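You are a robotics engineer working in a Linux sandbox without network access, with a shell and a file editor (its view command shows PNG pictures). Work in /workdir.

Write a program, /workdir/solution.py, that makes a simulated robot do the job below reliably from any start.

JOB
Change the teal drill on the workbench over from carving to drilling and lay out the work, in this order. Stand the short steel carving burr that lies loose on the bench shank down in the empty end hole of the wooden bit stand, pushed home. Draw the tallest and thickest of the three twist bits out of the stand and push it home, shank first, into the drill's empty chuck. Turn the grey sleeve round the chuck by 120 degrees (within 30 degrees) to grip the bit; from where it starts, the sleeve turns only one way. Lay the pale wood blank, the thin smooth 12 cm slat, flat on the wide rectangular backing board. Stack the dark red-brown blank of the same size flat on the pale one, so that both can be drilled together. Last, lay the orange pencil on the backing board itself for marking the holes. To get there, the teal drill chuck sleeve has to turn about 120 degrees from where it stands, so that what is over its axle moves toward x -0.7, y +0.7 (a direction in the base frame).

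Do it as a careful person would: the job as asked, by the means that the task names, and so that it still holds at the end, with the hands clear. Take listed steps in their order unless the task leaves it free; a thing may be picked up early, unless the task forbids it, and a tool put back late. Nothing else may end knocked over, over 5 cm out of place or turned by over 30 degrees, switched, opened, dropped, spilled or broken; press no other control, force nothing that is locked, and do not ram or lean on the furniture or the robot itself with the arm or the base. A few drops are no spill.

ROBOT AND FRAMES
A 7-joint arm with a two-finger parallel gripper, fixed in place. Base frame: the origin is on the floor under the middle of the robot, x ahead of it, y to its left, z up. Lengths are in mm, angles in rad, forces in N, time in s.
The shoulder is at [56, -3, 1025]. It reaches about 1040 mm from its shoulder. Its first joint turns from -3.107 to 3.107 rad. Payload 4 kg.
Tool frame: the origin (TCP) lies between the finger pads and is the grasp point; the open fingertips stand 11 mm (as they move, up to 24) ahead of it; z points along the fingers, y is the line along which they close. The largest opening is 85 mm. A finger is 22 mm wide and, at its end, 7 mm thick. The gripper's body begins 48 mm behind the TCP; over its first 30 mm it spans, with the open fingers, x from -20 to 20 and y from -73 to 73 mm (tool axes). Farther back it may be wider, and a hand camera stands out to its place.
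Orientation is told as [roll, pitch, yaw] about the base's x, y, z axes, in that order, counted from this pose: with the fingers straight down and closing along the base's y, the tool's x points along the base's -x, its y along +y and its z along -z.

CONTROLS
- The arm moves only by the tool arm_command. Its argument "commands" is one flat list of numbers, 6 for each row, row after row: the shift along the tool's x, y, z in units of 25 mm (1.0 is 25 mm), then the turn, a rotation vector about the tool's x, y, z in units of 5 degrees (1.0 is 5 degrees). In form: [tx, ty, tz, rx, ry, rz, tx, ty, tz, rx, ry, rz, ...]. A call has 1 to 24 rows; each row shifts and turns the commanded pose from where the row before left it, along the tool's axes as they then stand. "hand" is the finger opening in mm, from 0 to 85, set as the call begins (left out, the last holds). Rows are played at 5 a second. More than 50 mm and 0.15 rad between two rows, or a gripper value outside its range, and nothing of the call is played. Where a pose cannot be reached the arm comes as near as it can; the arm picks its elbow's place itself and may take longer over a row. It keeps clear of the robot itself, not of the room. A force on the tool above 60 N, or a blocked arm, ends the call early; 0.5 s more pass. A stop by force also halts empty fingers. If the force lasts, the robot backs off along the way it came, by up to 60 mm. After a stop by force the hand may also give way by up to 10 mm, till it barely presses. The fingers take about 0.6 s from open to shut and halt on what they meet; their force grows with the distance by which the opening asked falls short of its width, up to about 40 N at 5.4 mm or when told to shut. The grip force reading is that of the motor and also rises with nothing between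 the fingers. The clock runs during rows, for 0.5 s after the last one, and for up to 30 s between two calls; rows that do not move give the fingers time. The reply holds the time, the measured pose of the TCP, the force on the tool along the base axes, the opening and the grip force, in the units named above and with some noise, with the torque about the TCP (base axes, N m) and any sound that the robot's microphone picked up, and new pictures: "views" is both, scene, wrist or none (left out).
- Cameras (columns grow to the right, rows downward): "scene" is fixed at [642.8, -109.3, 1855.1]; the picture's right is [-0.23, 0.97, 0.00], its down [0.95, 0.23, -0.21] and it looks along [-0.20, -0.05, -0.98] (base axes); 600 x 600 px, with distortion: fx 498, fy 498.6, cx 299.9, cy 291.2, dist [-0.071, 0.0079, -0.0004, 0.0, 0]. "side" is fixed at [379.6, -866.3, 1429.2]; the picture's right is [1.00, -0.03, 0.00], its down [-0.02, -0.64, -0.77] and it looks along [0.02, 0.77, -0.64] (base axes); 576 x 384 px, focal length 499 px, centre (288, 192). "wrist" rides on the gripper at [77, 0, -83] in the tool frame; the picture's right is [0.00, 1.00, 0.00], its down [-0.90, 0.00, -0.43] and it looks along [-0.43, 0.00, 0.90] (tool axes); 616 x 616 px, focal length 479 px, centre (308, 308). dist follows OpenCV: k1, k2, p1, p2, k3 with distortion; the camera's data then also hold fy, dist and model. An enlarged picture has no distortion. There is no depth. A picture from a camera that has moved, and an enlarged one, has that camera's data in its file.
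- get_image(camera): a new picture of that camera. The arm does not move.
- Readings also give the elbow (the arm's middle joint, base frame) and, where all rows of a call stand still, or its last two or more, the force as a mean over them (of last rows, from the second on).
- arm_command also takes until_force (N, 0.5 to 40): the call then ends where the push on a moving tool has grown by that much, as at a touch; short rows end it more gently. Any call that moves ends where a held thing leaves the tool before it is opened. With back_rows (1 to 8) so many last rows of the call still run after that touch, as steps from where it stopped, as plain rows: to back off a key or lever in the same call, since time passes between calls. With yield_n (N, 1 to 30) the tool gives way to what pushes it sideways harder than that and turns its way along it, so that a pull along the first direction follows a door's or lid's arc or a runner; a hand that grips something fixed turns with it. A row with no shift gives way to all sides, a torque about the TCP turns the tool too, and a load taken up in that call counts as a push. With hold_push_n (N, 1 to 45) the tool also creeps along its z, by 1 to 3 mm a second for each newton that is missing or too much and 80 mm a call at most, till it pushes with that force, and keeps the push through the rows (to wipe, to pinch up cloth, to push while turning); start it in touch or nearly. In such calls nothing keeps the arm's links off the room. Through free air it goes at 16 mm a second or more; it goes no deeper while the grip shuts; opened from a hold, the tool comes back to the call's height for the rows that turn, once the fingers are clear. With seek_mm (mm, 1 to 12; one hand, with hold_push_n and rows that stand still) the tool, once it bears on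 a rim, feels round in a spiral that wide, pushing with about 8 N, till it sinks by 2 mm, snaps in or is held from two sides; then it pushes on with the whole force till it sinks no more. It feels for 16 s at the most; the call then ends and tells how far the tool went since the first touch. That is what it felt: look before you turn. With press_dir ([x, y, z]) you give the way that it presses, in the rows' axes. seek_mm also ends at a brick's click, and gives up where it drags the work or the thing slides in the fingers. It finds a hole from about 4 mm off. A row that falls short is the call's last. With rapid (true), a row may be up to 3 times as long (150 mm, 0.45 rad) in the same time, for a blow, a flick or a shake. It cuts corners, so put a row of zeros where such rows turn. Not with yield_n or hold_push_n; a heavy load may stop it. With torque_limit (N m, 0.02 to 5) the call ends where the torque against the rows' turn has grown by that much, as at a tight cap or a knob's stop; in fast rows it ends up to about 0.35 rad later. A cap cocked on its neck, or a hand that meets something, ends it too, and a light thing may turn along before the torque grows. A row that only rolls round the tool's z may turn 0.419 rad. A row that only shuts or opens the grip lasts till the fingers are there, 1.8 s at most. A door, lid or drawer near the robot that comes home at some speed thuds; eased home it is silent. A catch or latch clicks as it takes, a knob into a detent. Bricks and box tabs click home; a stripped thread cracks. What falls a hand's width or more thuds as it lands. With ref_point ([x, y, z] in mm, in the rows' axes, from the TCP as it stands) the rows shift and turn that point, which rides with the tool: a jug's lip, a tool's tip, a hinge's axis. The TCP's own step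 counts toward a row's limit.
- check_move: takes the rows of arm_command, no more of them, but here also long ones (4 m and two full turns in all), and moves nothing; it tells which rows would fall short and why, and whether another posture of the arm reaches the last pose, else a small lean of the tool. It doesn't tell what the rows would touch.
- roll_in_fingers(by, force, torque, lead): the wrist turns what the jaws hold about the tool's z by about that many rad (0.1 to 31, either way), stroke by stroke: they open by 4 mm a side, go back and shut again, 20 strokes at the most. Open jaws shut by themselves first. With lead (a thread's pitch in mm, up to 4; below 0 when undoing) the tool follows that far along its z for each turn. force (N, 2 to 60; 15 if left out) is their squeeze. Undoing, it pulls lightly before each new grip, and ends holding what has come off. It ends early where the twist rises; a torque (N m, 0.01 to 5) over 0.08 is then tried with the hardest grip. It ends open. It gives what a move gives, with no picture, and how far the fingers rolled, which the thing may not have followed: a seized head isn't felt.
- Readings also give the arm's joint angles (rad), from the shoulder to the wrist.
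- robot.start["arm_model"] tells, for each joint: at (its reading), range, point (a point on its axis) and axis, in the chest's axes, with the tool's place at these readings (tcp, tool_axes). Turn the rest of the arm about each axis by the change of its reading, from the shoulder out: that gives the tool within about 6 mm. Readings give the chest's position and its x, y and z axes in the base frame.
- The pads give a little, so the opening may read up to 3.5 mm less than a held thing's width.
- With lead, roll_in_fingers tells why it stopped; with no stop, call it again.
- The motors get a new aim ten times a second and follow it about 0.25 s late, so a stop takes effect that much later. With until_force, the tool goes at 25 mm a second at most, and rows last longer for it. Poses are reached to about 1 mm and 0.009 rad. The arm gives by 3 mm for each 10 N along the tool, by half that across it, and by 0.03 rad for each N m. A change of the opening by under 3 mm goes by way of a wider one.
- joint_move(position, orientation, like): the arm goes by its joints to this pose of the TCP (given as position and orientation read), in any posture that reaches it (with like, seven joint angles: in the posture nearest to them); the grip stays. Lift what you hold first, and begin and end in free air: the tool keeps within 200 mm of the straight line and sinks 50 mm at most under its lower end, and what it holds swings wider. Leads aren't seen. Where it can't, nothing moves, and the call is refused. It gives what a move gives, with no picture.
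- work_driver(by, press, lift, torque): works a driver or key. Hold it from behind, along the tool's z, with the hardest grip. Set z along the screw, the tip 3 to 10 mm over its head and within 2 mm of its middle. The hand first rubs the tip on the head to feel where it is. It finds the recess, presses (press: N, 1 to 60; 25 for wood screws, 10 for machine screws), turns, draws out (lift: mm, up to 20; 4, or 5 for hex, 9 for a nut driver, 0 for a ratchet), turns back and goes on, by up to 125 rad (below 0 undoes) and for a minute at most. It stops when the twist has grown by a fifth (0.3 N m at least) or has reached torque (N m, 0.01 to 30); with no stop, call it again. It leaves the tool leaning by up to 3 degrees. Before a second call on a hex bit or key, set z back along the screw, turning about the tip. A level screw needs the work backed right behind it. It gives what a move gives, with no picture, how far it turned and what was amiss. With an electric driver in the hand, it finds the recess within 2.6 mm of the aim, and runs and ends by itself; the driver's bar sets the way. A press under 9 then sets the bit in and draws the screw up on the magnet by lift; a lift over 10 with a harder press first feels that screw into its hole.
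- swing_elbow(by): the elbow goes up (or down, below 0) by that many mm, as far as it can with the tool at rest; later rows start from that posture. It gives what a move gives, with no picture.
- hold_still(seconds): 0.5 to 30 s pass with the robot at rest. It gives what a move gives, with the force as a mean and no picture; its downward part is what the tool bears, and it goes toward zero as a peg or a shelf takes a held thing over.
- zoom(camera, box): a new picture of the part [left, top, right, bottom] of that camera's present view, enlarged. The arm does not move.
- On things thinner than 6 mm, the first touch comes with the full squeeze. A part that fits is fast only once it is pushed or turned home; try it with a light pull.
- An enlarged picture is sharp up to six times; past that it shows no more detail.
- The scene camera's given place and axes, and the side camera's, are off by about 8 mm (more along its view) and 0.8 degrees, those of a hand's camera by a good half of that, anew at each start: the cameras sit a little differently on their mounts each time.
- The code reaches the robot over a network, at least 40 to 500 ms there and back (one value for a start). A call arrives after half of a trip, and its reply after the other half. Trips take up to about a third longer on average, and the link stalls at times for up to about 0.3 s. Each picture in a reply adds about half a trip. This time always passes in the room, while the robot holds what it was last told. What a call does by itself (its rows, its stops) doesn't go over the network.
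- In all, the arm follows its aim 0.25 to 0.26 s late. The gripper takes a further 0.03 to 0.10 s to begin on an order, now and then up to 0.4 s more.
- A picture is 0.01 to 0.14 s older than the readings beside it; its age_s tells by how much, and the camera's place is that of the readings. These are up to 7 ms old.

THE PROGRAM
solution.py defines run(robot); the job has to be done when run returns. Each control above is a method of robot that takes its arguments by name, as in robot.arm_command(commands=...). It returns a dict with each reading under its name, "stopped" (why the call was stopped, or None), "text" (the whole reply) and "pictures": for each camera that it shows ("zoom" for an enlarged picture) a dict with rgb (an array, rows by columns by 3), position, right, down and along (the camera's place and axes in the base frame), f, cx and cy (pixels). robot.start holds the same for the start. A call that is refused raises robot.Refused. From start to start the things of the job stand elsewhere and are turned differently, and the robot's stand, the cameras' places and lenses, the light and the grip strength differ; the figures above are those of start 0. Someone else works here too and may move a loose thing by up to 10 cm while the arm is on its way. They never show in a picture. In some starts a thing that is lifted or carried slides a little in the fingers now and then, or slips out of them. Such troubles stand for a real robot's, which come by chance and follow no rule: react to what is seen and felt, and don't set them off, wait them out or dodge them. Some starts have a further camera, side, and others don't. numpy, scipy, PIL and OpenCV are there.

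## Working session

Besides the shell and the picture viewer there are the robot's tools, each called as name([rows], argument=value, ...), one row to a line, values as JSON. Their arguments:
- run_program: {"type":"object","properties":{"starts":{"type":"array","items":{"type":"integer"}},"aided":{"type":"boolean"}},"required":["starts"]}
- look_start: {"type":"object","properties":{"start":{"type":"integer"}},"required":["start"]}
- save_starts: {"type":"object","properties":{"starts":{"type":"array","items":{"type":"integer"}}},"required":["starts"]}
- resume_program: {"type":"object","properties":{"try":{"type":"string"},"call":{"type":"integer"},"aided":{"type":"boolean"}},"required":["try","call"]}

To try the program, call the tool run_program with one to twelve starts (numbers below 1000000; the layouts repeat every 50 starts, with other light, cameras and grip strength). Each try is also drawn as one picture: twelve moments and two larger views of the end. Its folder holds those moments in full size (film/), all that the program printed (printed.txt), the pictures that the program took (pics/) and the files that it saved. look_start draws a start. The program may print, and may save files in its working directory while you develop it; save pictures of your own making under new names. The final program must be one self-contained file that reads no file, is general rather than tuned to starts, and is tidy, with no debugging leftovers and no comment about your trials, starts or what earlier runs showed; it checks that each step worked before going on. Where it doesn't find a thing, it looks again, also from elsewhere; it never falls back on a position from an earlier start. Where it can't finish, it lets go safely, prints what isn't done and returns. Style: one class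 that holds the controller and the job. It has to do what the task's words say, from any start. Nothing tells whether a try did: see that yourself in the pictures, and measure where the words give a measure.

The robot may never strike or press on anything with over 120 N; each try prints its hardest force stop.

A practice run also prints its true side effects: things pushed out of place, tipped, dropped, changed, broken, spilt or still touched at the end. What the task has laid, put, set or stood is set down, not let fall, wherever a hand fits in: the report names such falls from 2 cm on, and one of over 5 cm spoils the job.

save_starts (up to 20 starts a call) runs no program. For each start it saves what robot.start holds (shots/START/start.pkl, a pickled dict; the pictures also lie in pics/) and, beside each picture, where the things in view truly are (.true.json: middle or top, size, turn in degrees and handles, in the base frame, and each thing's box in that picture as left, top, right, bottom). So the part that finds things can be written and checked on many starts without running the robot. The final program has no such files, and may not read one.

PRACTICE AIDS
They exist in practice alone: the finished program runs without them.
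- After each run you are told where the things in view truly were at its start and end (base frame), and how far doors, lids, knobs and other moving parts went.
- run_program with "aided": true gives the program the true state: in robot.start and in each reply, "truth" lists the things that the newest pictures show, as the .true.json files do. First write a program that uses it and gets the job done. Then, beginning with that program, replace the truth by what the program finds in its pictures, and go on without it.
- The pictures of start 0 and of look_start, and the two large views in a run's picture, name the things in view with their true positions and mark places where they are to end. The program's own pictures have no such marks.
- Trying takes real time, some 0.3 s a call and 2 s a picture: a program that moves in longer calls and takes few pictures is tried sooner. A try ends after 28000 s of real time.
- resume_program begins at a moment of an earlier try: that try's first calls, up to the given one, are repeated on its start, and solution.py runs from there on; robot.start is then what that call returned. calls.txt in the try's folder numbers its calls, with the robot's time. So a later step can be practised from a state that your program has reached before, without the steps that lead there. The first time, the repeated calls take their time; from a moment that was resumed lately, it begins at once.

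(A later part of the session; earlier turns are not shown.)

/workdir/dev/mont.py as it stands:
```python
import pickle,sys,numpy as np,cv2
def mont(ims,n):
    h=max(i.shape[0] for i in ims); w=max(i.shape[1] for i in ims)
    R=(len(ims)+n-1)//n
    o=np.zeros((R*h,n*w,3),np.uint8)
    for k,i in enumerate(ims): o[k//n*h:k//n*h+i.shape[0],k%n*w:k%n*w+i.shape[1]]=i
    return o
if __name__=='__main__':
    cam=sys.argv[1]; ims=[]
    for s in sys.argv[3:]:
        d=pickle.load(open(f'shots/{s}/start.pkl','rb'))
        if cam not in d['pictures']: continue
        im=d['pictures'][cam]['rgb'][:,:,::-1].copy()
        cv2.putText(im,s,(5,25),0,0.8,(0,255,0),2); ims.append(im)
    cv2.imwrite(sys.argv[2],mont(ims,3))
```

View /tmp/v/a.png

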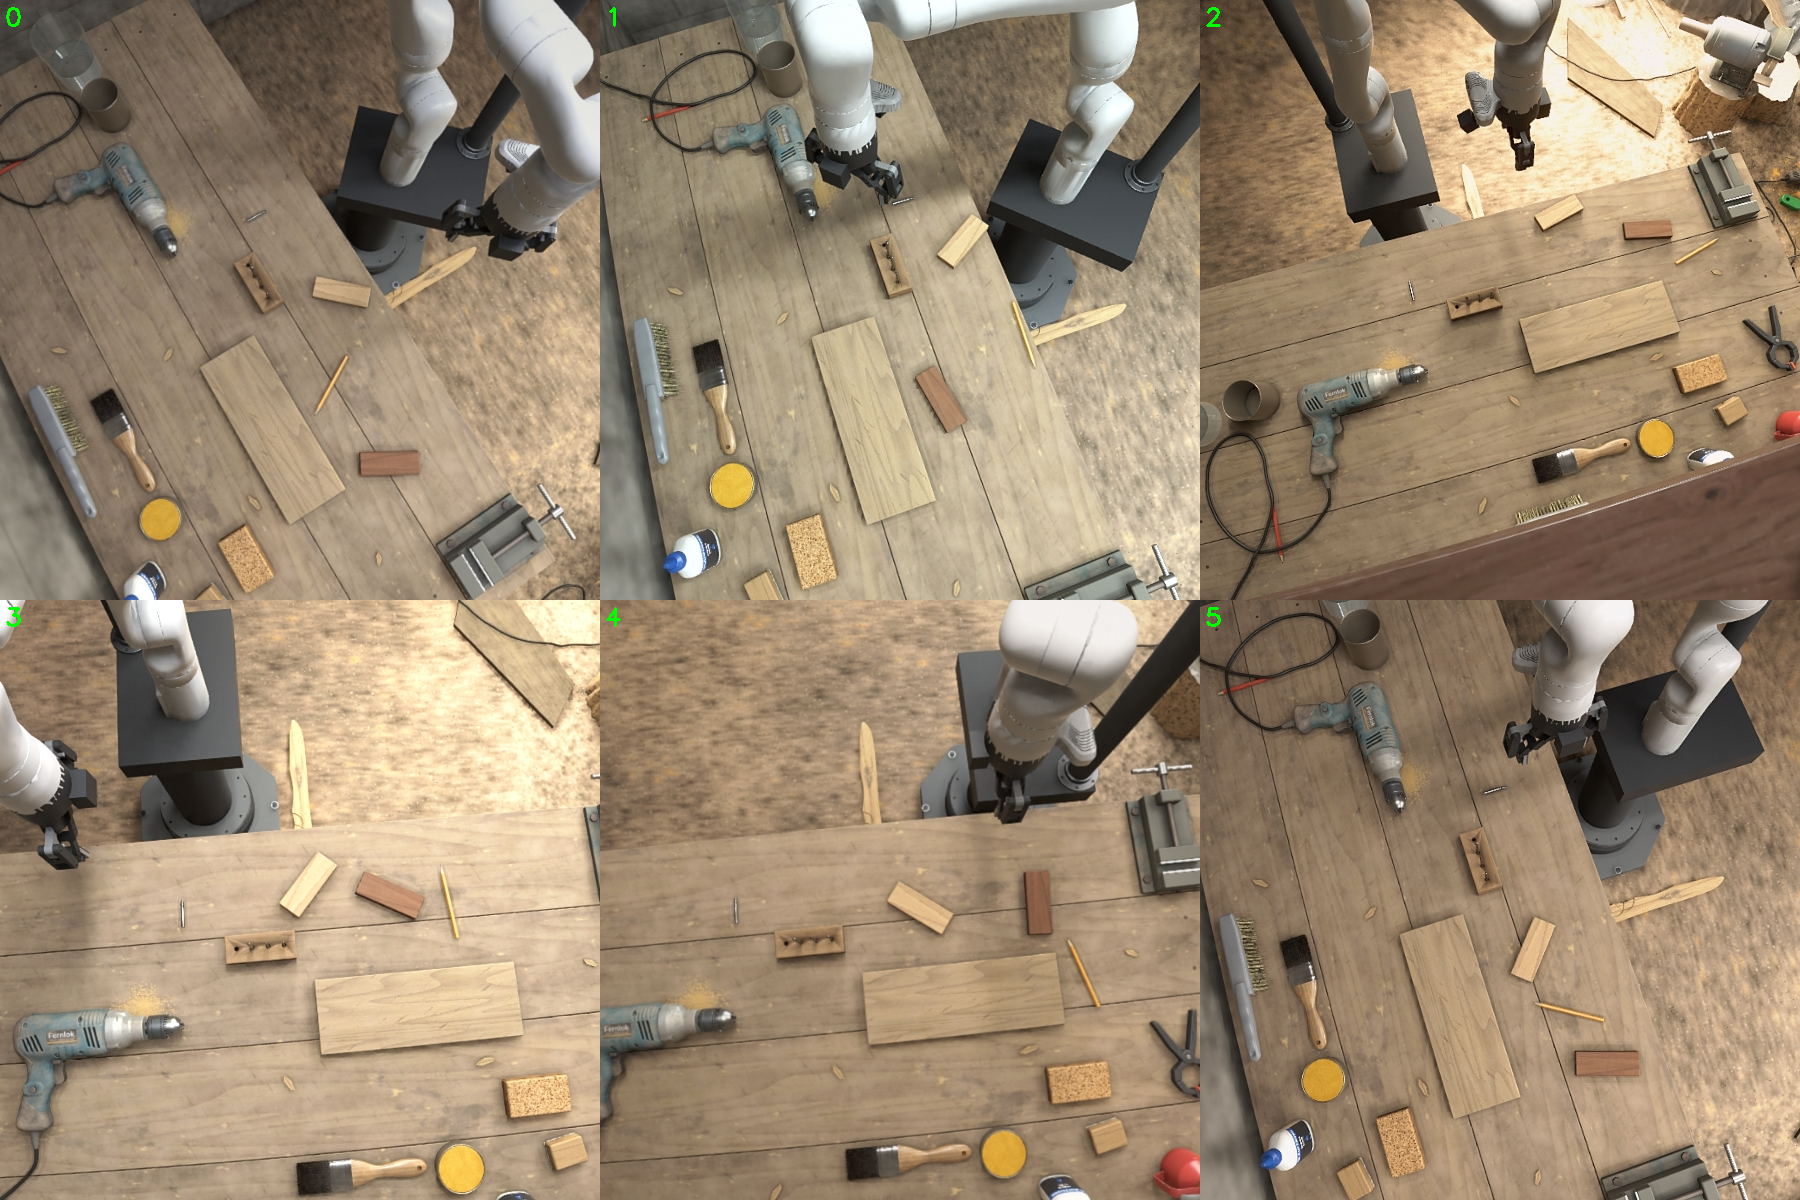

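View /tmp/v/b.png

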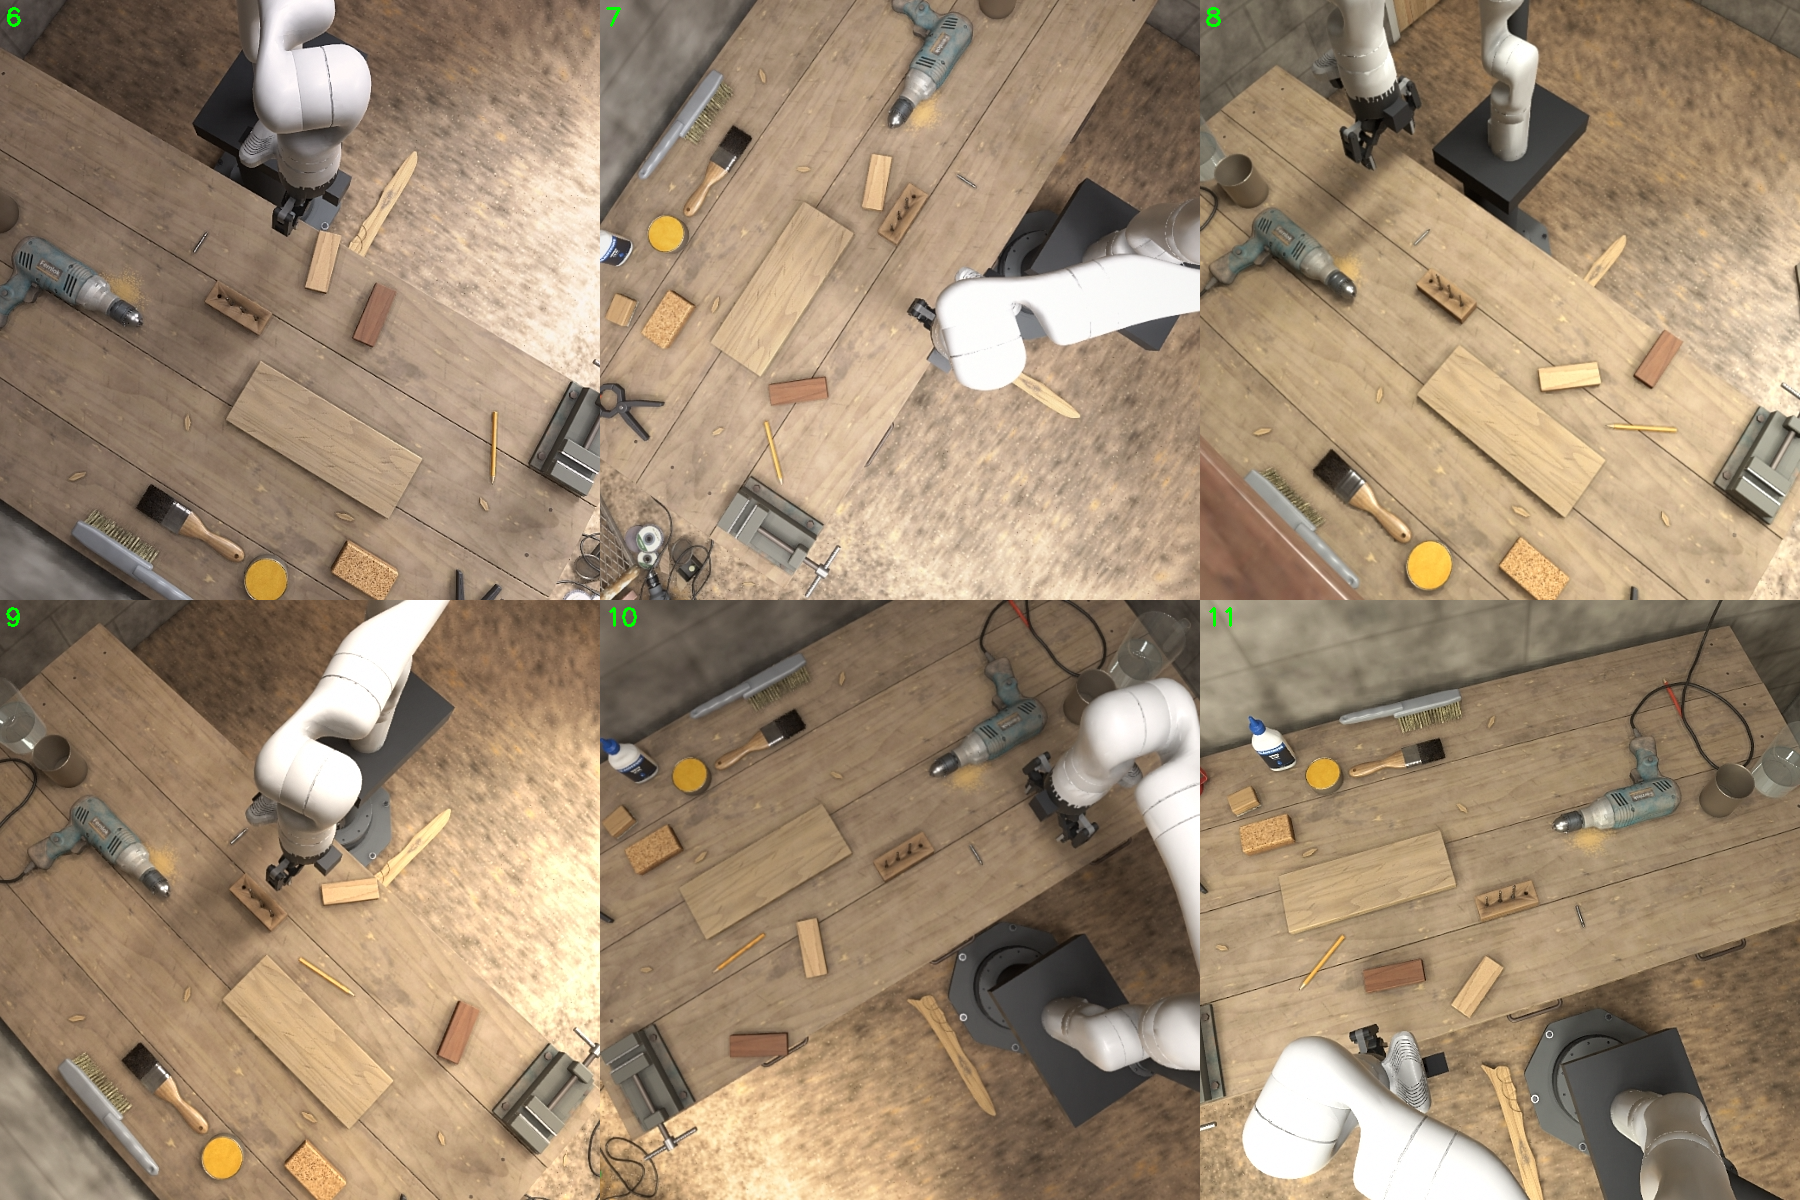

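```bash
cd /workdir; cat > dev/truth.py <<'E'
import json,pickle,numpy as np
def truth(s):
    T={}
    for c in ['scene','wrist','side']:
        try:
            for t in json.load(open(f'/workdir/shots/{s}/pics/000_{c}.true.json'))['things']:
                if t['name'] not in T or 'centre' in t: T[t['name']]=t
        except Exception as e: pass
    return T
def start(s): return pickle.load(open(f'/workdir/shots/{s}/start.pkl','rb'))
def pos(t): return np.array(t.get('centre',t.get('top')))
E
cd dev; python3 - <<'E'
from truth import *
for s in range(40):
    T=truth(s)
    ax=-np.array(T['teal drill chuck sleeve']['axis']); ax/=np.linalg.norm(ax)
    R=np.array([ax,np.cross([0,0,1],ax),[0,0,1]])
    yaw=np.degrees(np.arctan2(ax[1],ax[0]))
    o=pos(T['backing board'])*[1,1,0]
    out=f"{s:2d} yaw {yaw:5.0f} base {np.round(R@(-o))[:2]} "
    for n in ['carving burr','fourth stand hole','teal drill chuck mouth','pale wood blank','dark wood blank','orange pencil']:
        if n in T: out+=f"| {np.round(R@(pos(T[n])-o))[:2]} {(T[n]['yaw']-yaw+180)%360-180:.0f} r{np.linalg.norm(pos(T[n])[:2]-[60,0]):.0f}"
    print(out)
print(sorted(set(n for s in range(40) for n in truth(s))))
E
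```

```text
 0 yaw    45 base [-400.  610.] | [-409.  206.] 28 r365| [-312.  129.] -90 r440| [-447.    6.] 89 r568| [-163.  272.] 47 r354| [186. 166.] 60 r676| [ -7. 147.] -61 r547
 1 yaw    45 base [-400.  610.] | [-409.  206.] 28 r365| [-312.  129.] -90 r440| [-446.    6.] 89 r568| [-276.  290.] -58 r289| [ 13. 134.] 11 r570| [-49. 334.] -4 r387
 2 yaw    -0 base [-450.  610.] | [-410.  206.] 28 r404| [-312.  130.] -90 r486| [-446.    6.] 89 r607| [ -6. 302.] -166 r492| [196. 200.] 168 r715| [305. 116.] 14 r853
 3 yaw    -0 base [-450.  660.] | [-410.  206.] 28 r454| [-312.  130.] -90 r536| [-446.    6.] 89 r656| [-175.  238.] 49 r474| [-28. 206.] 151 r581| [ 81. 187.] 96 r668
 4 yaw  -180 base [250. 610.] | [-410.  206.] 28 r723| [-312.  130.] -90 r695| [-446.    6.] 89 r877| [-61. 174.] 143 r503| [163. 162.] -94 r449| [231.  25.] 107 r586
 5 yaw    -0 base [-500.  610.] | [-410.  206.] 28 r405| [-312.  130.] -90 r497| [-446.    6.] 89 r604| [-72. 174.] -41 r571| [175. 239.] -108 r718| [ 61. 201.] -122 r647
 6 yaw    -0 base [-500.  560.] | [-410.  206.] 28 r355| [-312.  130.] -90 r449| [-446.    6.] 89 r554| [-176.  296.] -73 r373| [-35. 257.] 97 r506| [295. 152.] -63 r841
 7 yaw    -0 base [-500.  560.] | [-410.  206.] 28 r355| [-312.  130.] -90 r449| [-446.    6.] 89 r554| [-300.   44.] 23 r535| [163. 148.] -49 r730| [303. 176.] 48 r836
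 8 yaw    -0 base [-500.  560.] | [-410.  206.] 28 r355| [-312.  130.] -90 r449| [-446.    6.] 89 r554| [ 32. 153.] -135 r623| [153. 297.] -89 r649| [201. 160.] -145 r756
 9 yaw    -0 base [-450.  610.] | [-410.  206.] 28 r404| [-312.  130.] -90 r486| [-446.    6.] 89 r607| [-148.  284.] -128 r406| [213. 228.] -71 r714| [-56. 120.] 11 r593
10 yaw    -0 base [-450.  610.] | [-410.  206.] 28 r404| [-312.  130.] -90 r486| [-446.    6.] 89 r607| [ -4. 195.] -109 r567| [192. 312.] 152 r654| [140. 123.] 6 r720
11 yaw    -0 base [-450.  610.] | [-410.  206.] 28 r404| [-312.  130.] -90 r486| [-446.    6.] 89 r607| [-163.  281.] -141 r400| [ -8. 212.] 175 r552| [132. 142.] 37 r701
12 yaw    -0 base [-450.  610.] | [-410.  206.] 28 r404| [-312.  130.] -90 r486| [-446.    6.] 89 r607| [-92. 232.] -89 r481| [205. 265.] -6 r688| [-87. 126.] -179 r571
13 yaw    -0 base [-500.  610.] | [-410.  206.] 28 r405| [-312.  130.] -90 r497| [-446.    6.] 89 r604| [-245.  276.] -79 r387| [205. 266.] 138 r731| [ 39. 261.] 104 r593
14 yaw    -0 base [-450.  660.] | [-410.  206.] 28 r454| [-312.  130.] -90 r536| [-446.    6.] 89 r656| [-132.  211.] 112 r518| [202. 217.] -131 r739| [ 17. 247.] 135 r580
15 yaw    -0 base [-450.  560.] | [-410.  206.] 28 r355| [-312.  130.] -90 r437| [-446.    6.] 89 r557| [-275.   41.] 24 r532| [-175.  218.] -11 r404| [199. 124.] -88 r733
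16 yaw    -0 base [-450.  610.] | [-410.  206.] 28 r404| [-312.  130.] -90 r486| [-446.    6.] 89 r607| [-184.  268.] -76 r399| [-12. 228.] -148 r537| [129. 123.] 11 r712
17 yaw    -0 base [-450.  610.] | [-410.  206.] 28 r404| [-312.  130.] -90 r486| [-446.    6.] 89 r607| [-217.  215.] -179 r431| [ 53. 283.] -86 r551| [311. 229.] -114 r798
18 yaw    -0 base [-450.  610.] | [-410.  206.] 28 r404| [-312.  130.] -90 r486| [-446.    6.] 89 r607| [-94. 266.] 92 r454| [  9. 150.] -34 r609| [145. 263.] -50 r638
19 yaw    -0 base [-450.  560.] | [-410.  206.] 28 r355| [-312.  130.] -90 r437| [-446.    6.] 89 r557| [-154.  255.] 9 r386| [-20. 144.] -79 r557| [210. 297.] 151 r655
20 yaw    -0 base [-450.  560.] | [-410.  206.] 28 r355| [-312.  130.] -90 r437| [-446.    6.] 89 r557| [-127.  161.] 15 r478| [ 28. 199.] -11 r552| [179. 213.] -73 r666
21 yaw    45 base [-400.  660.] | [-410.  206.] 28 r415| [-312.  131.] -90 r489| [-446.    6.] 89 r618| [-228.  223.] 19 r416| [  8. 218.] -103 r542| [137. 171.] 80 r667
22 yaw    -0 base [-450.  610.] | [-410.  206.] 28 r404| [-312.  130.] -90 r486| [-446.    6.] 89 r607| [-282.  232.] 129 r393| [-83. 287.] 16 r446| [171. 282.] -130 r650
23 yaw    -0 base [-450.  560.] | [-410.  206.] 28 r355| [-312.  130.] -90 r437| [-446.    6.] 89 r557| [-210.  280.] 145 r333| [  3. 211.] 83 r526| [109. 119.] -3 r666
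24 yaw    -0 base [-450.  610.] | [-410.  206.] 28 r404| [-312.  130.] -90 r486| [-446.    6.] 89 r607| [-208.  293.] 126 r366| [-10. 313.] -10 r482| [200. 242.] -44 r695
25 yaw    -0 base [-450.  610.] | [-410.  206.] 28 r404| [-312.  130.] -90 r486| [-446.    6.] 89 r607| [-170.  204.] -90 r462| [ 42. 286.] 87 r540| [-61. 288.] -31 r460
26 yaw    -0 base [-500.  610.] | [-410.  206.] 28 r405| [-312.  130.] -90 r497| [-446.    6.] 89 r604| [-276.    6.] -9 r626| [-222.  284.] 81 r392| [ 83. 256.] -169 r632
27 yaw    -0 base [-450.  560.] | [-410.  206.] 28 r355| [-312.  130.] -90 r437| [-446.    6.] 89 r557| [-143.  242.] 154 r403| [ 14. 266.] -23 r500| [161. 254.] -141 r630
28 yaw    -0 base [-450.  610.] | [-410.  206.] 28 r404| [-312.  130.] -90 r486| [-446.    6.] 89 r607| [-175.  226.] 159 r440| [ 84. 297.] -74 r568| [173. 296.] 110 r645
29 yaw    45 base [-400.  660.] | [-410.  206.] 28 r415| [-312.  131.] -90 r489| [-446.    6.] 89 r618| [-274.  286.] -50 r342| [107. 148.] 17 r661| [ 22. 288.] 162 r503
30 yaw    -0 base [-500.  610.] | [-410.  206.] 28 r405| [-312.  130.] -90 r497| [-446.    6.] 89 r604| [-141.  288.] 28 r439| [ 18. 243.] 60 r587| [297. 229.] 77 r830
31 yaw    -0 base [-450.  610.] | [-410.  206.] 28 r404| [-312.  130.] -90 r486| [-446.    6.] 89 r607| [-110.  293.] 64 r423| [-53. 127.] -180 r589| [257. 302.] -146 r717
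32 yaw    45 base [-400.  610.] | [-409.  206.] 28 r365| [-312.  129.] -90 r440| [-446.    6.] 89 r568| [-110.  260.] 53 r395| [ 20. 158.] -141 r556| [255. 145.] 97 r744
33 yaw    45 base [-400.  610.] | [-409.  206.] 28 r365| [-312.  129.] -90 r440| [-446.    6.] 89 r568| [-327.  278.] -34 r291| [ 83. 259.] 104 r538| [200. 182.] -22 r678
34 yaw    45 base [-400.  660.] | [-410.  206.] 28 r415| [-312.  131.] -90 r489| [-446.    6.] 89 r618| [ 66. 161.] 60 r623| [167. 288.] 17 r620| [274. 105.] 109 r814
35 yaw    -0 base [-450.  660.] | [-410.  206.] 28 r454| [-312.  130.] -90 r536| [-446.    6.] 89 r656| [-120.  249.] 63 r492| [ 29. 106.] 179 r695| [222. 206.] 153 r762
36 yaw    90 base [-450.  660.] | [-410.  206.] 28 r396| [-312.  130.] -90 r490| [-446.    6.] 89 r594| [-149.  182.] -81 r515| [ 67. 225.] -171 r639| [299. 113.] 150 r893
37 yaw    -0 base [-500.  610.] | [-410.  206.] 28 r405| [-312.  130.] -90 r497| [-446.    6.] 89 r604| [-322.  217.] -30 r410| [241. 145.] -6 r825| [282. 304.] 20 r784
38 yaw    -0 base [-500.  610.] | [-410.  206.] 28 r405| [-312.  130.] -90 r497| [-446.    6.] 89 r604| [-221.  238.] 96 r432| [ 30. 258.] -145 r587| [251. 223.] -77 r792
39 yaw    90 base [-400.  560.] | [-410.  206.] 28 r294| [-312.  130.] -90 r380| [-446.    6.] 89 r496| [  9. 301.] -128 r455| [-214.  270.] 51 r296| [175. 193.] 149 r652
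['backing board', 'carving burr', 'dark wood blank', 'fourth stand hole', 'medium drill bit', 'middle bench drawer', 'orange pencil', 'pale wood blank', 'quench tin', 'teal drill', 'teal drill chuck', 'teal drill chuck mouth', 'teal drill chuck sleeve', 'teal drill direction switch', 'teal drill trigger', 'thick drill bit', 'thin drill bit', 'wood paring', 'wooden bit stand']
```

```bash
cd /workdir; cat > dev/base.py <<'E'
import numpy as np, cv2, pickle, time
from scipy.spatial.transform import Rotation as Rot
DOWN=np.diag([-1.,1.,-1.]); Z=np.array([0,0,1.])
def unit(v):
    v=np.asarray(v,float); return v/np.linalg.norm(v)
def rotv(v): return Rot.from_rotvec(v).as_matrix()
def frame(z,x):
    z=unit(z); x=unit(x-z*(x@z)); return np.column_stack([x,np.cross(z,x),z])
class Base:
    def __init__(s,robot):
        s.robot=robot; s.r=robot.start; s.log=[]
        s.model=robot.start.get('arm_model')
    def take(s,r,tag=''):
        s.r=r; s.log.append((tag,{k:v for k,v in r.items()})); return r
    def save(s): pickle.dump(s.log,open('log.pkl','wb'))
    @property
    def p(s): return np.array(s.r['position'],float)
    @property
    def R(s): return Rot.from_euler('xyz',s.r['orientation']).as_matrix()@DOWN
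    def rows(s,p,R,step=40,turn=0.12,p0=None,R0=None):
        p0=s.p if p0 is None else p0; R0=s.R if R0 is None else R0
        w=Rot.from_matrix(R0.T@R).as_rotvec(); d=p-p0
        n=max(1,int(np.ceil(max(np.linalg.norm(d)/step,np.linalg.norm(w)/turn))))
        return [np.r_[(R0@rotv(w*i/n)).T@d/n/25,np.degrees(w/n)/5] for i in range(n)]
    def play(s,rows,tag='',**k):
        for i in range(0,len(rows),24):
            kk=dict(k)
            if i+24<len(rows): kk.pop('views',None)
            s.take(s.robot.arm_command(commands=[float(x) for x in np.ravel(rows[i:i+24])],**kk),tag)
            if s.r['stopped']: print('STOP',s.r['stopped']); break
        return s.r
    def go(s,p,R,step=40,turn=0.12,tag='',**k):
        p=np.array(p,float)
        s.play(s.rows(p,R,step,turn),tag,**k)
        print(tag,'err',np.round(s.p-p,2),np.round(Rot.from_matrix(s.R@R.T).as_rotvec(),4),'q',s.r['joint angles'],'F',s.r['contact_force'],'w',s.r['width'],'t',s.r['time_s'])
        return s.r
    def jump(s,p,R,like=None,tag=''):
        k={} if like is None else {'like':[float(x) for x in like]}
        s.take(s.robot.joint_move(position=[float(x) for x in p],orientation=[float(x) for x in Rot.from_matrix(R@DOWN).as_euler('xyz')],**k),tag)
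        print(tag,'jump err',np.round(s.p-p,2),np.round(Rot.from_matrix(s.R@R.T).as_rotvec(),4),'q',s.r['joint angles'],s.r['stopped'],'t',s.r['time_s'])
    def pic(s,cam='wrist',tag=''):
        r=s.robot.get_image(camera=cam); s.log.append((tag,dict(r))); return r['pictures'][cam]
    def zoom(s,cam,box,tag=''):
        r=s.robot.zoom(camera=cam,box=[int(b) for b in box]); s.log.append((tag,dict(r))); return r['pictures']['zoom']
    def zoom_at(s,pic,cam,P,half,tag=''):
        u=project(pic,P); h,w=pic['rgb'].shape[:2]
        x=np.clip(u[0],half,w-half); y=np.clip(u[1],half,h-half)
        return s.zoom(cam,[x-half,y-half,x+half,y+half],tag)
def project(pic,P):
    d=np.asarray(P,float)-pic['position']; z=d@pic['along']; x=d@pic['right']/z; y=d@pic['down']/z
    if 'dist' in pic:
        k=pic['dist']; r2=x*x+y*y; g=1+k[0]*r2+k[1]*r2*r2+k[4]*r2**3
        x,y=x*g+2*k[2]*x*y+k[3]*(r2+2*x*x),y*g+k[2]*(r2+2*y*y)+2*k[3]*x*y
    return np.stack([pic['f']*x+pic['cx'],pic.get('fy',pic['f'])*y+pic['cy']],-1)
E
cat > dev/e1.py <<'E'
def run(robot):
    s=Base(robot)
    T={t['name']:t for t in robot.start['truth']}
    P=lambda n: np.array(T[n].get('centre',T[n].get('top')))
    u=-unit(T['teal drill chuck sleeve']['axis']); v=np.cross(Z,u)
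    sc=robot.start['pictures']['scene']
    for n in ['carving burr','thick drill bit','teal drill chuck sleeve']:
        s.zoom_at(sc,'scene',P(n),50,n)
    print(s.log[-1][1]['text']); print({k:v for k,v in s.log[-1][1]['pictures']['zoom'].items() if k!='rgb'})
    R=frame(-Z,v)
    b=P('carving burr')
    s.go([b[0],b[1],1050],R,views='wrist',tag='burr high')
    print(s.r['text']); print(s.r.keys())
    s.go([b[0],b[1],880],R,views='wrist',tag='burr low')
    s.zoom_at(s.r['pictures']['wrist'],'wrist',b,110,'burr zoom')
    s.go([b[0],b[1],980],R,hand=0,views='wrist',tag='closed')
    h=P('thick drill bit')
    s.go([h[0],h[1],970],R,hand=85,views='wrist',tag='stand')
    s.zoom_at(s.r['pictures']['wrist'],'wrist',h,150,'stand zoom')
    R2=frame(-Z-0.6*v,v)
    s.go(np.r_[h[:2],960]+v*40,frame(-Z-0.3*v,v),views='wrist',tag='stand tilt')
    s.zoom_at(s.r['pictures']['wrist'],'wrist',h,150,'stand zoom')
    c=P('teal drill chuck mouth')
    s.go([c[0],c[1],960],R,views='wrist',tag='chuck')
    s.zoom_at(s.r['pictures']['wrist'],'wrist',c,110,'chuck zoom')
    s.go(c+u*50+Z*60,frame(-Z-0.5*u,u),views='both',tag='chuck front')
    s.zoom_at(s.r['pictures']['wrist'],'wrist',c,110,'chuck zoom')
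    s.pic('side')
    s.save()
E
cat dev/base.py dev/e1.py > solution.py
```

```text
(no output)
```

run_program(starts=[2], aided=true)

```text
start 2: the program ran to its end; ended at 19 s after 16 calls; force stops 0; side effects: none; picture: runs/003_start2/film.png
truly, at the start (base frame, mm): carving burr middle [40.0, -404.0, 803.0], turned 28.0 degrees; fourth stand hole top [138.0, -480.0, 808.0], turned -90.0 degrees; thick drill bit middle [166.0, -480.0, 857.0], turned 180.0 degrees; teal drill chuck mouth top [4.0, -604.0, 835.0], turned 89.0 degrees; teal drill chuck sleeve middle [-9.0, -604.0, 835.0], turned to 0.0 degrees (shut 0.0, open 240.0); pale wood blank middle [444.0, -308.0, 809.0], turned -166.0 degrees; backing board top [450.0, -610.0, 822.0], turned -90.0 degrees; dark wood blank middle [646.0, -410.0, 809.0], turned 168.0 degrees; orange pencil middle [755.0, -494.0, 803.0], turned 14.0 degrees; thin drill bit middle [222.0, -480.0, 847.0], turned 180.0 degrees; medium drill bit middle [194.0, -480.0, 852.0], turned 180.0 degrees; wooden bit stand middle [180.0, -480.0, 817.0], turned 180.0 degrees
truly, at the end (base frame, mm): carving burr middle [40.0, -404.0, 803.0], turned 28.0 degrees; fourth stand hole top [138.0, -480.0, 808.0], turned -90.0 degrees; thick drill bit middle [166.0, -480.0, 857.0], turned 180.0 degrees; teal drill chuck mouth top [4.0, -604.0, 835.0], turned 89.0 degrees; teal drill chuck sleeve middle [-9.0, -604.0, 835.0], turned to 0.0 degrees (shut 0.0, open 240.0); pale wood blank middle [444.0, -308.0, 809.0], turned -166.0 degrees; backing board top [450.0, -610.0, 822.0], turned -90.0 degrees; dark wood blank middle [646.0, -410.0, 809.0], turned 168.0 degrees; orange pencil middle [755.0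, -494.0, 803.0], turned 14.0 degrees; teal drill chuck middle [1.0, -604.0, 835.0], turned to 0.0 degrees (shut 0.0, open 360.0); teal drill middle [-147.0, -680.0, 827.0], turned 0.0 degrees; wooden bit stand middle [180.0, -480.0, 817.0], turned 180.0 degrees; teal drill direction switch middle [-180.0, -646.0, 827.0], slid to -0.0 (shut 0.0, open 6.0); teal drill trigger middle [-187.0, -668.0, 828.0], slid to -0.0 (shut 0.0, open 9.0); wood paring middle [210.0, -720.0, 802.0], turned -60.0 degrees; teal drill lock button middle [-223.0, -692.0, 848.0], slid to -0.0 (shut 0.0, open 4.0)
truly, parts that move: teal drill chuck sleeve turns from 0 (shut) to 240 (open) degrees: 0 at the start, 0 to 0 on the way, 0 at the end; teal drill chuck turns from 0 (shut) to 360 (open) degrees: 0 at the start, 0 to 0 on the way, 0 at the end; teal drill direction switch slides from 0 (shut) to 6 (open) mm: -0 at the start, -0 to -0 on the way, -0 at the end; teal drill trigger slides from 0 (shut) to 9 (open) mm: -0 at the start, -0 to -0 on the way, -0 at the end; teal drill lock button slides from 0 (shut) to 4 (open) mm: -0 at the start, -0 to -0 on the way, -0 at the end
5.89 times; it has an f, cx and cy of its own
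{'position': array([ 174.8, -733.2, 1858.4]), 'right': array([ 0.9652, -0.2615,  0.    ]), 'down': array([-0.2529, -0.9336, -0.2537]), 'along': array([ 0.0663,  0.2448, -0.9673]), 'f': 2681.9, 'cx': 864.3, 'cy': -192.5, 'age_s': 0.116}
burr high err [-1.8  0.  -1.2] [-0.002  -0.004  -0.0022] q [-1.044, 0.278, 0.777, 1.595, -0.201, 1.349, -2.869] F [0.5, 0.3, 0.1] w 85.2 t 3.9
time_s: 3.9
position: [38.2, -404.0, 1048.8]
orientation: [0.004, -0.002, -1.573]
contact_force: [0.5, 0.3, 0.1]
wrist_torque: [-0.01, 0.02, 0.0]
width: 85.2
gripper_force: 0.1
joint angles: [-1.044, 0.278, 0.777, 1.595, -0.201, 1.349, -2.869]
elbow: [114.3, -106.1, 1426.3]
joints allow a turn about the tool's z of: [0.175, -6.283]
chest position: [-0.1, 0.0, 1024.8]
chest axes: [[1.0, 0.0, 0.0], [0.0, 1.0, 0.0], [0.0, 0.0, 1.0]]
dict_keys(['stopped', 'text', 'time_s', 'position', 'orientation', 'contact_force', 'wrist_torque', 'width', 'gripper_force', 'joint angles', 'elbow', "joints allow a turn about the tool's z of", 'chest position', 'chest axes', 'truth', 'pictures'])
burr low err [ 0.5 -0.3  1.2] [ 0.005   0.007  -0.0002] q [-1.15, 0.487, 0.653, 1.909, -0.37, 0.873, -2.723] F [-0.2, 0.3, 0.5] w 85.2 t 5.8
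closed err [-0.9 -0.3 -0.8] [-0.007  -0.002  -0.0002] q [-1.072, 0.339, 0.745, 1.758, -0.253, 1.136, -2.82] F [-0.1, 1.0, 0.1] w 0.0 t 7.2
stand err [-0.2  2.   0.1] [0.002  0.     0.0018] q [-0.89, 0.562, 0.763, 1.48, -0.398, 1.26, -3.012] F [0.5, -1.0, 0.6] w 84.8 t 9.4
stand tilt err [1.  0.1 0. ] [-0.0015  0.0019 -0.0008] q [-0.466, 0.38, 1.084, 1.934, -0.445, 0.766, -2.96] F [0.5, 0.5, 0.3] w 84.8 t 11.7
chuck err [ 3.3 -0.7 -0.5] [ 0.002  -0.004   0.0018] q [-1.321, 0.876, 0.862, 0.977, -0.627, 1.517, -2.705] F [0.4, 0.4, -0.3] w 84.8 t 14.5
chuck front err [-28.4   0.   35.4] [ 0.2155 -0.2082  0.8914] q [-1.023, 1.412, 2.053, 1.211, -1.489, 1.878, -3.056] F [-0.5, 0.0, 0.6] w 84.8 t 18.1
```

```bash
cd /workdir; ls -R runs/003_start2 | head -80; cat runs/003_start2/calls.txt | cut -c1-200
```

```text
runs/003_start2:
calls.txt
film
film.png
log.pkl
pics
printed.txt
solution.py

runs/003_start2/film:
00_0s.png
01_0s.png
02_6s.png
03_6s.png
04_6s.png
05_12s.png
06_12s.png
07_18s.png
08_18s.png
09_18s.png
10_19s.png
11_19s.png

runs/003_start2/pics:
000_scene.json
000_scene.png
000_side.json
000_side.png
000_wrist.json
000_wrist.png
001_zoom.json
001_zoom.png
002_zoom.json
002_zoom.png
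003_zoom.json
003_zoom.png
004_wrist.json
004_wrist.png
005_wrist.json
005_wrist.png
007_zoom.json
007_zoom.png
008_wrist.json
008_wrist.png
009_wrist.json
009_wrist.png
010_zoom.json
010_zoom.png
011_wrist.json
011_wrist.png
013_zoom.json
013_zoom.png
014_wrist.json
014_wrist.png
015_zoom.json
015_zoom.png
016_scene.json
016_scene.png
016_wrist.json
016_wrist.png
017_zoom.json
017_zoom.png
018_side.json
018_side.png
1 0.1 s zoom
2 0.3 s zoom
3 0.4 s zoom
4 3.9 s arm_command
5 5.8 s arm_command
6 5.9 s zoom
7 7.2 s arm_command
8 9.4 s arm_command
9 9.6 s zoom
10 11.7 s arm_command
11 11.8 s zoom
12 14.5 s arm_command
13 14.7 s zoom
14 18.1 s arm_command
15 18.4 s zoom
16 18.6 s get_image
```

```bash
cd /workdir; cat > dev/m.py <<'E'
import sys,cv2,glob,os,numpy as np
sys.path.insert(0,'/workdir/dev')
from mont import mont
out=sys.argv[1]; n=int(sys.argv[2]); ims=[]
for f in sys.argv[3:]:
    im=cv2.imread(f); cv2.putText(im,os.path.basename(f)[:-4],(5,20),0,0.6,(0,255,0),2); ims.append(im)
cv2.imwrite(out,mont(ims,n))
E
cd runs/003_start2/pics; python3 /workdir/dev/m.py /tmp/v/a.png 3 001_zoom.png 002_zoom.png 003_zoom.png 005_wrist.png 007_zoom.png 008_wrist.png;  python3 /workdir/dev/m.py /tmp/v/b.png 3 009_wrist.png 010_zoom.png 013_zoom.png 014_wrist.png 015_zoom.png 016_wrist.png
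```

```text
(no output)
```

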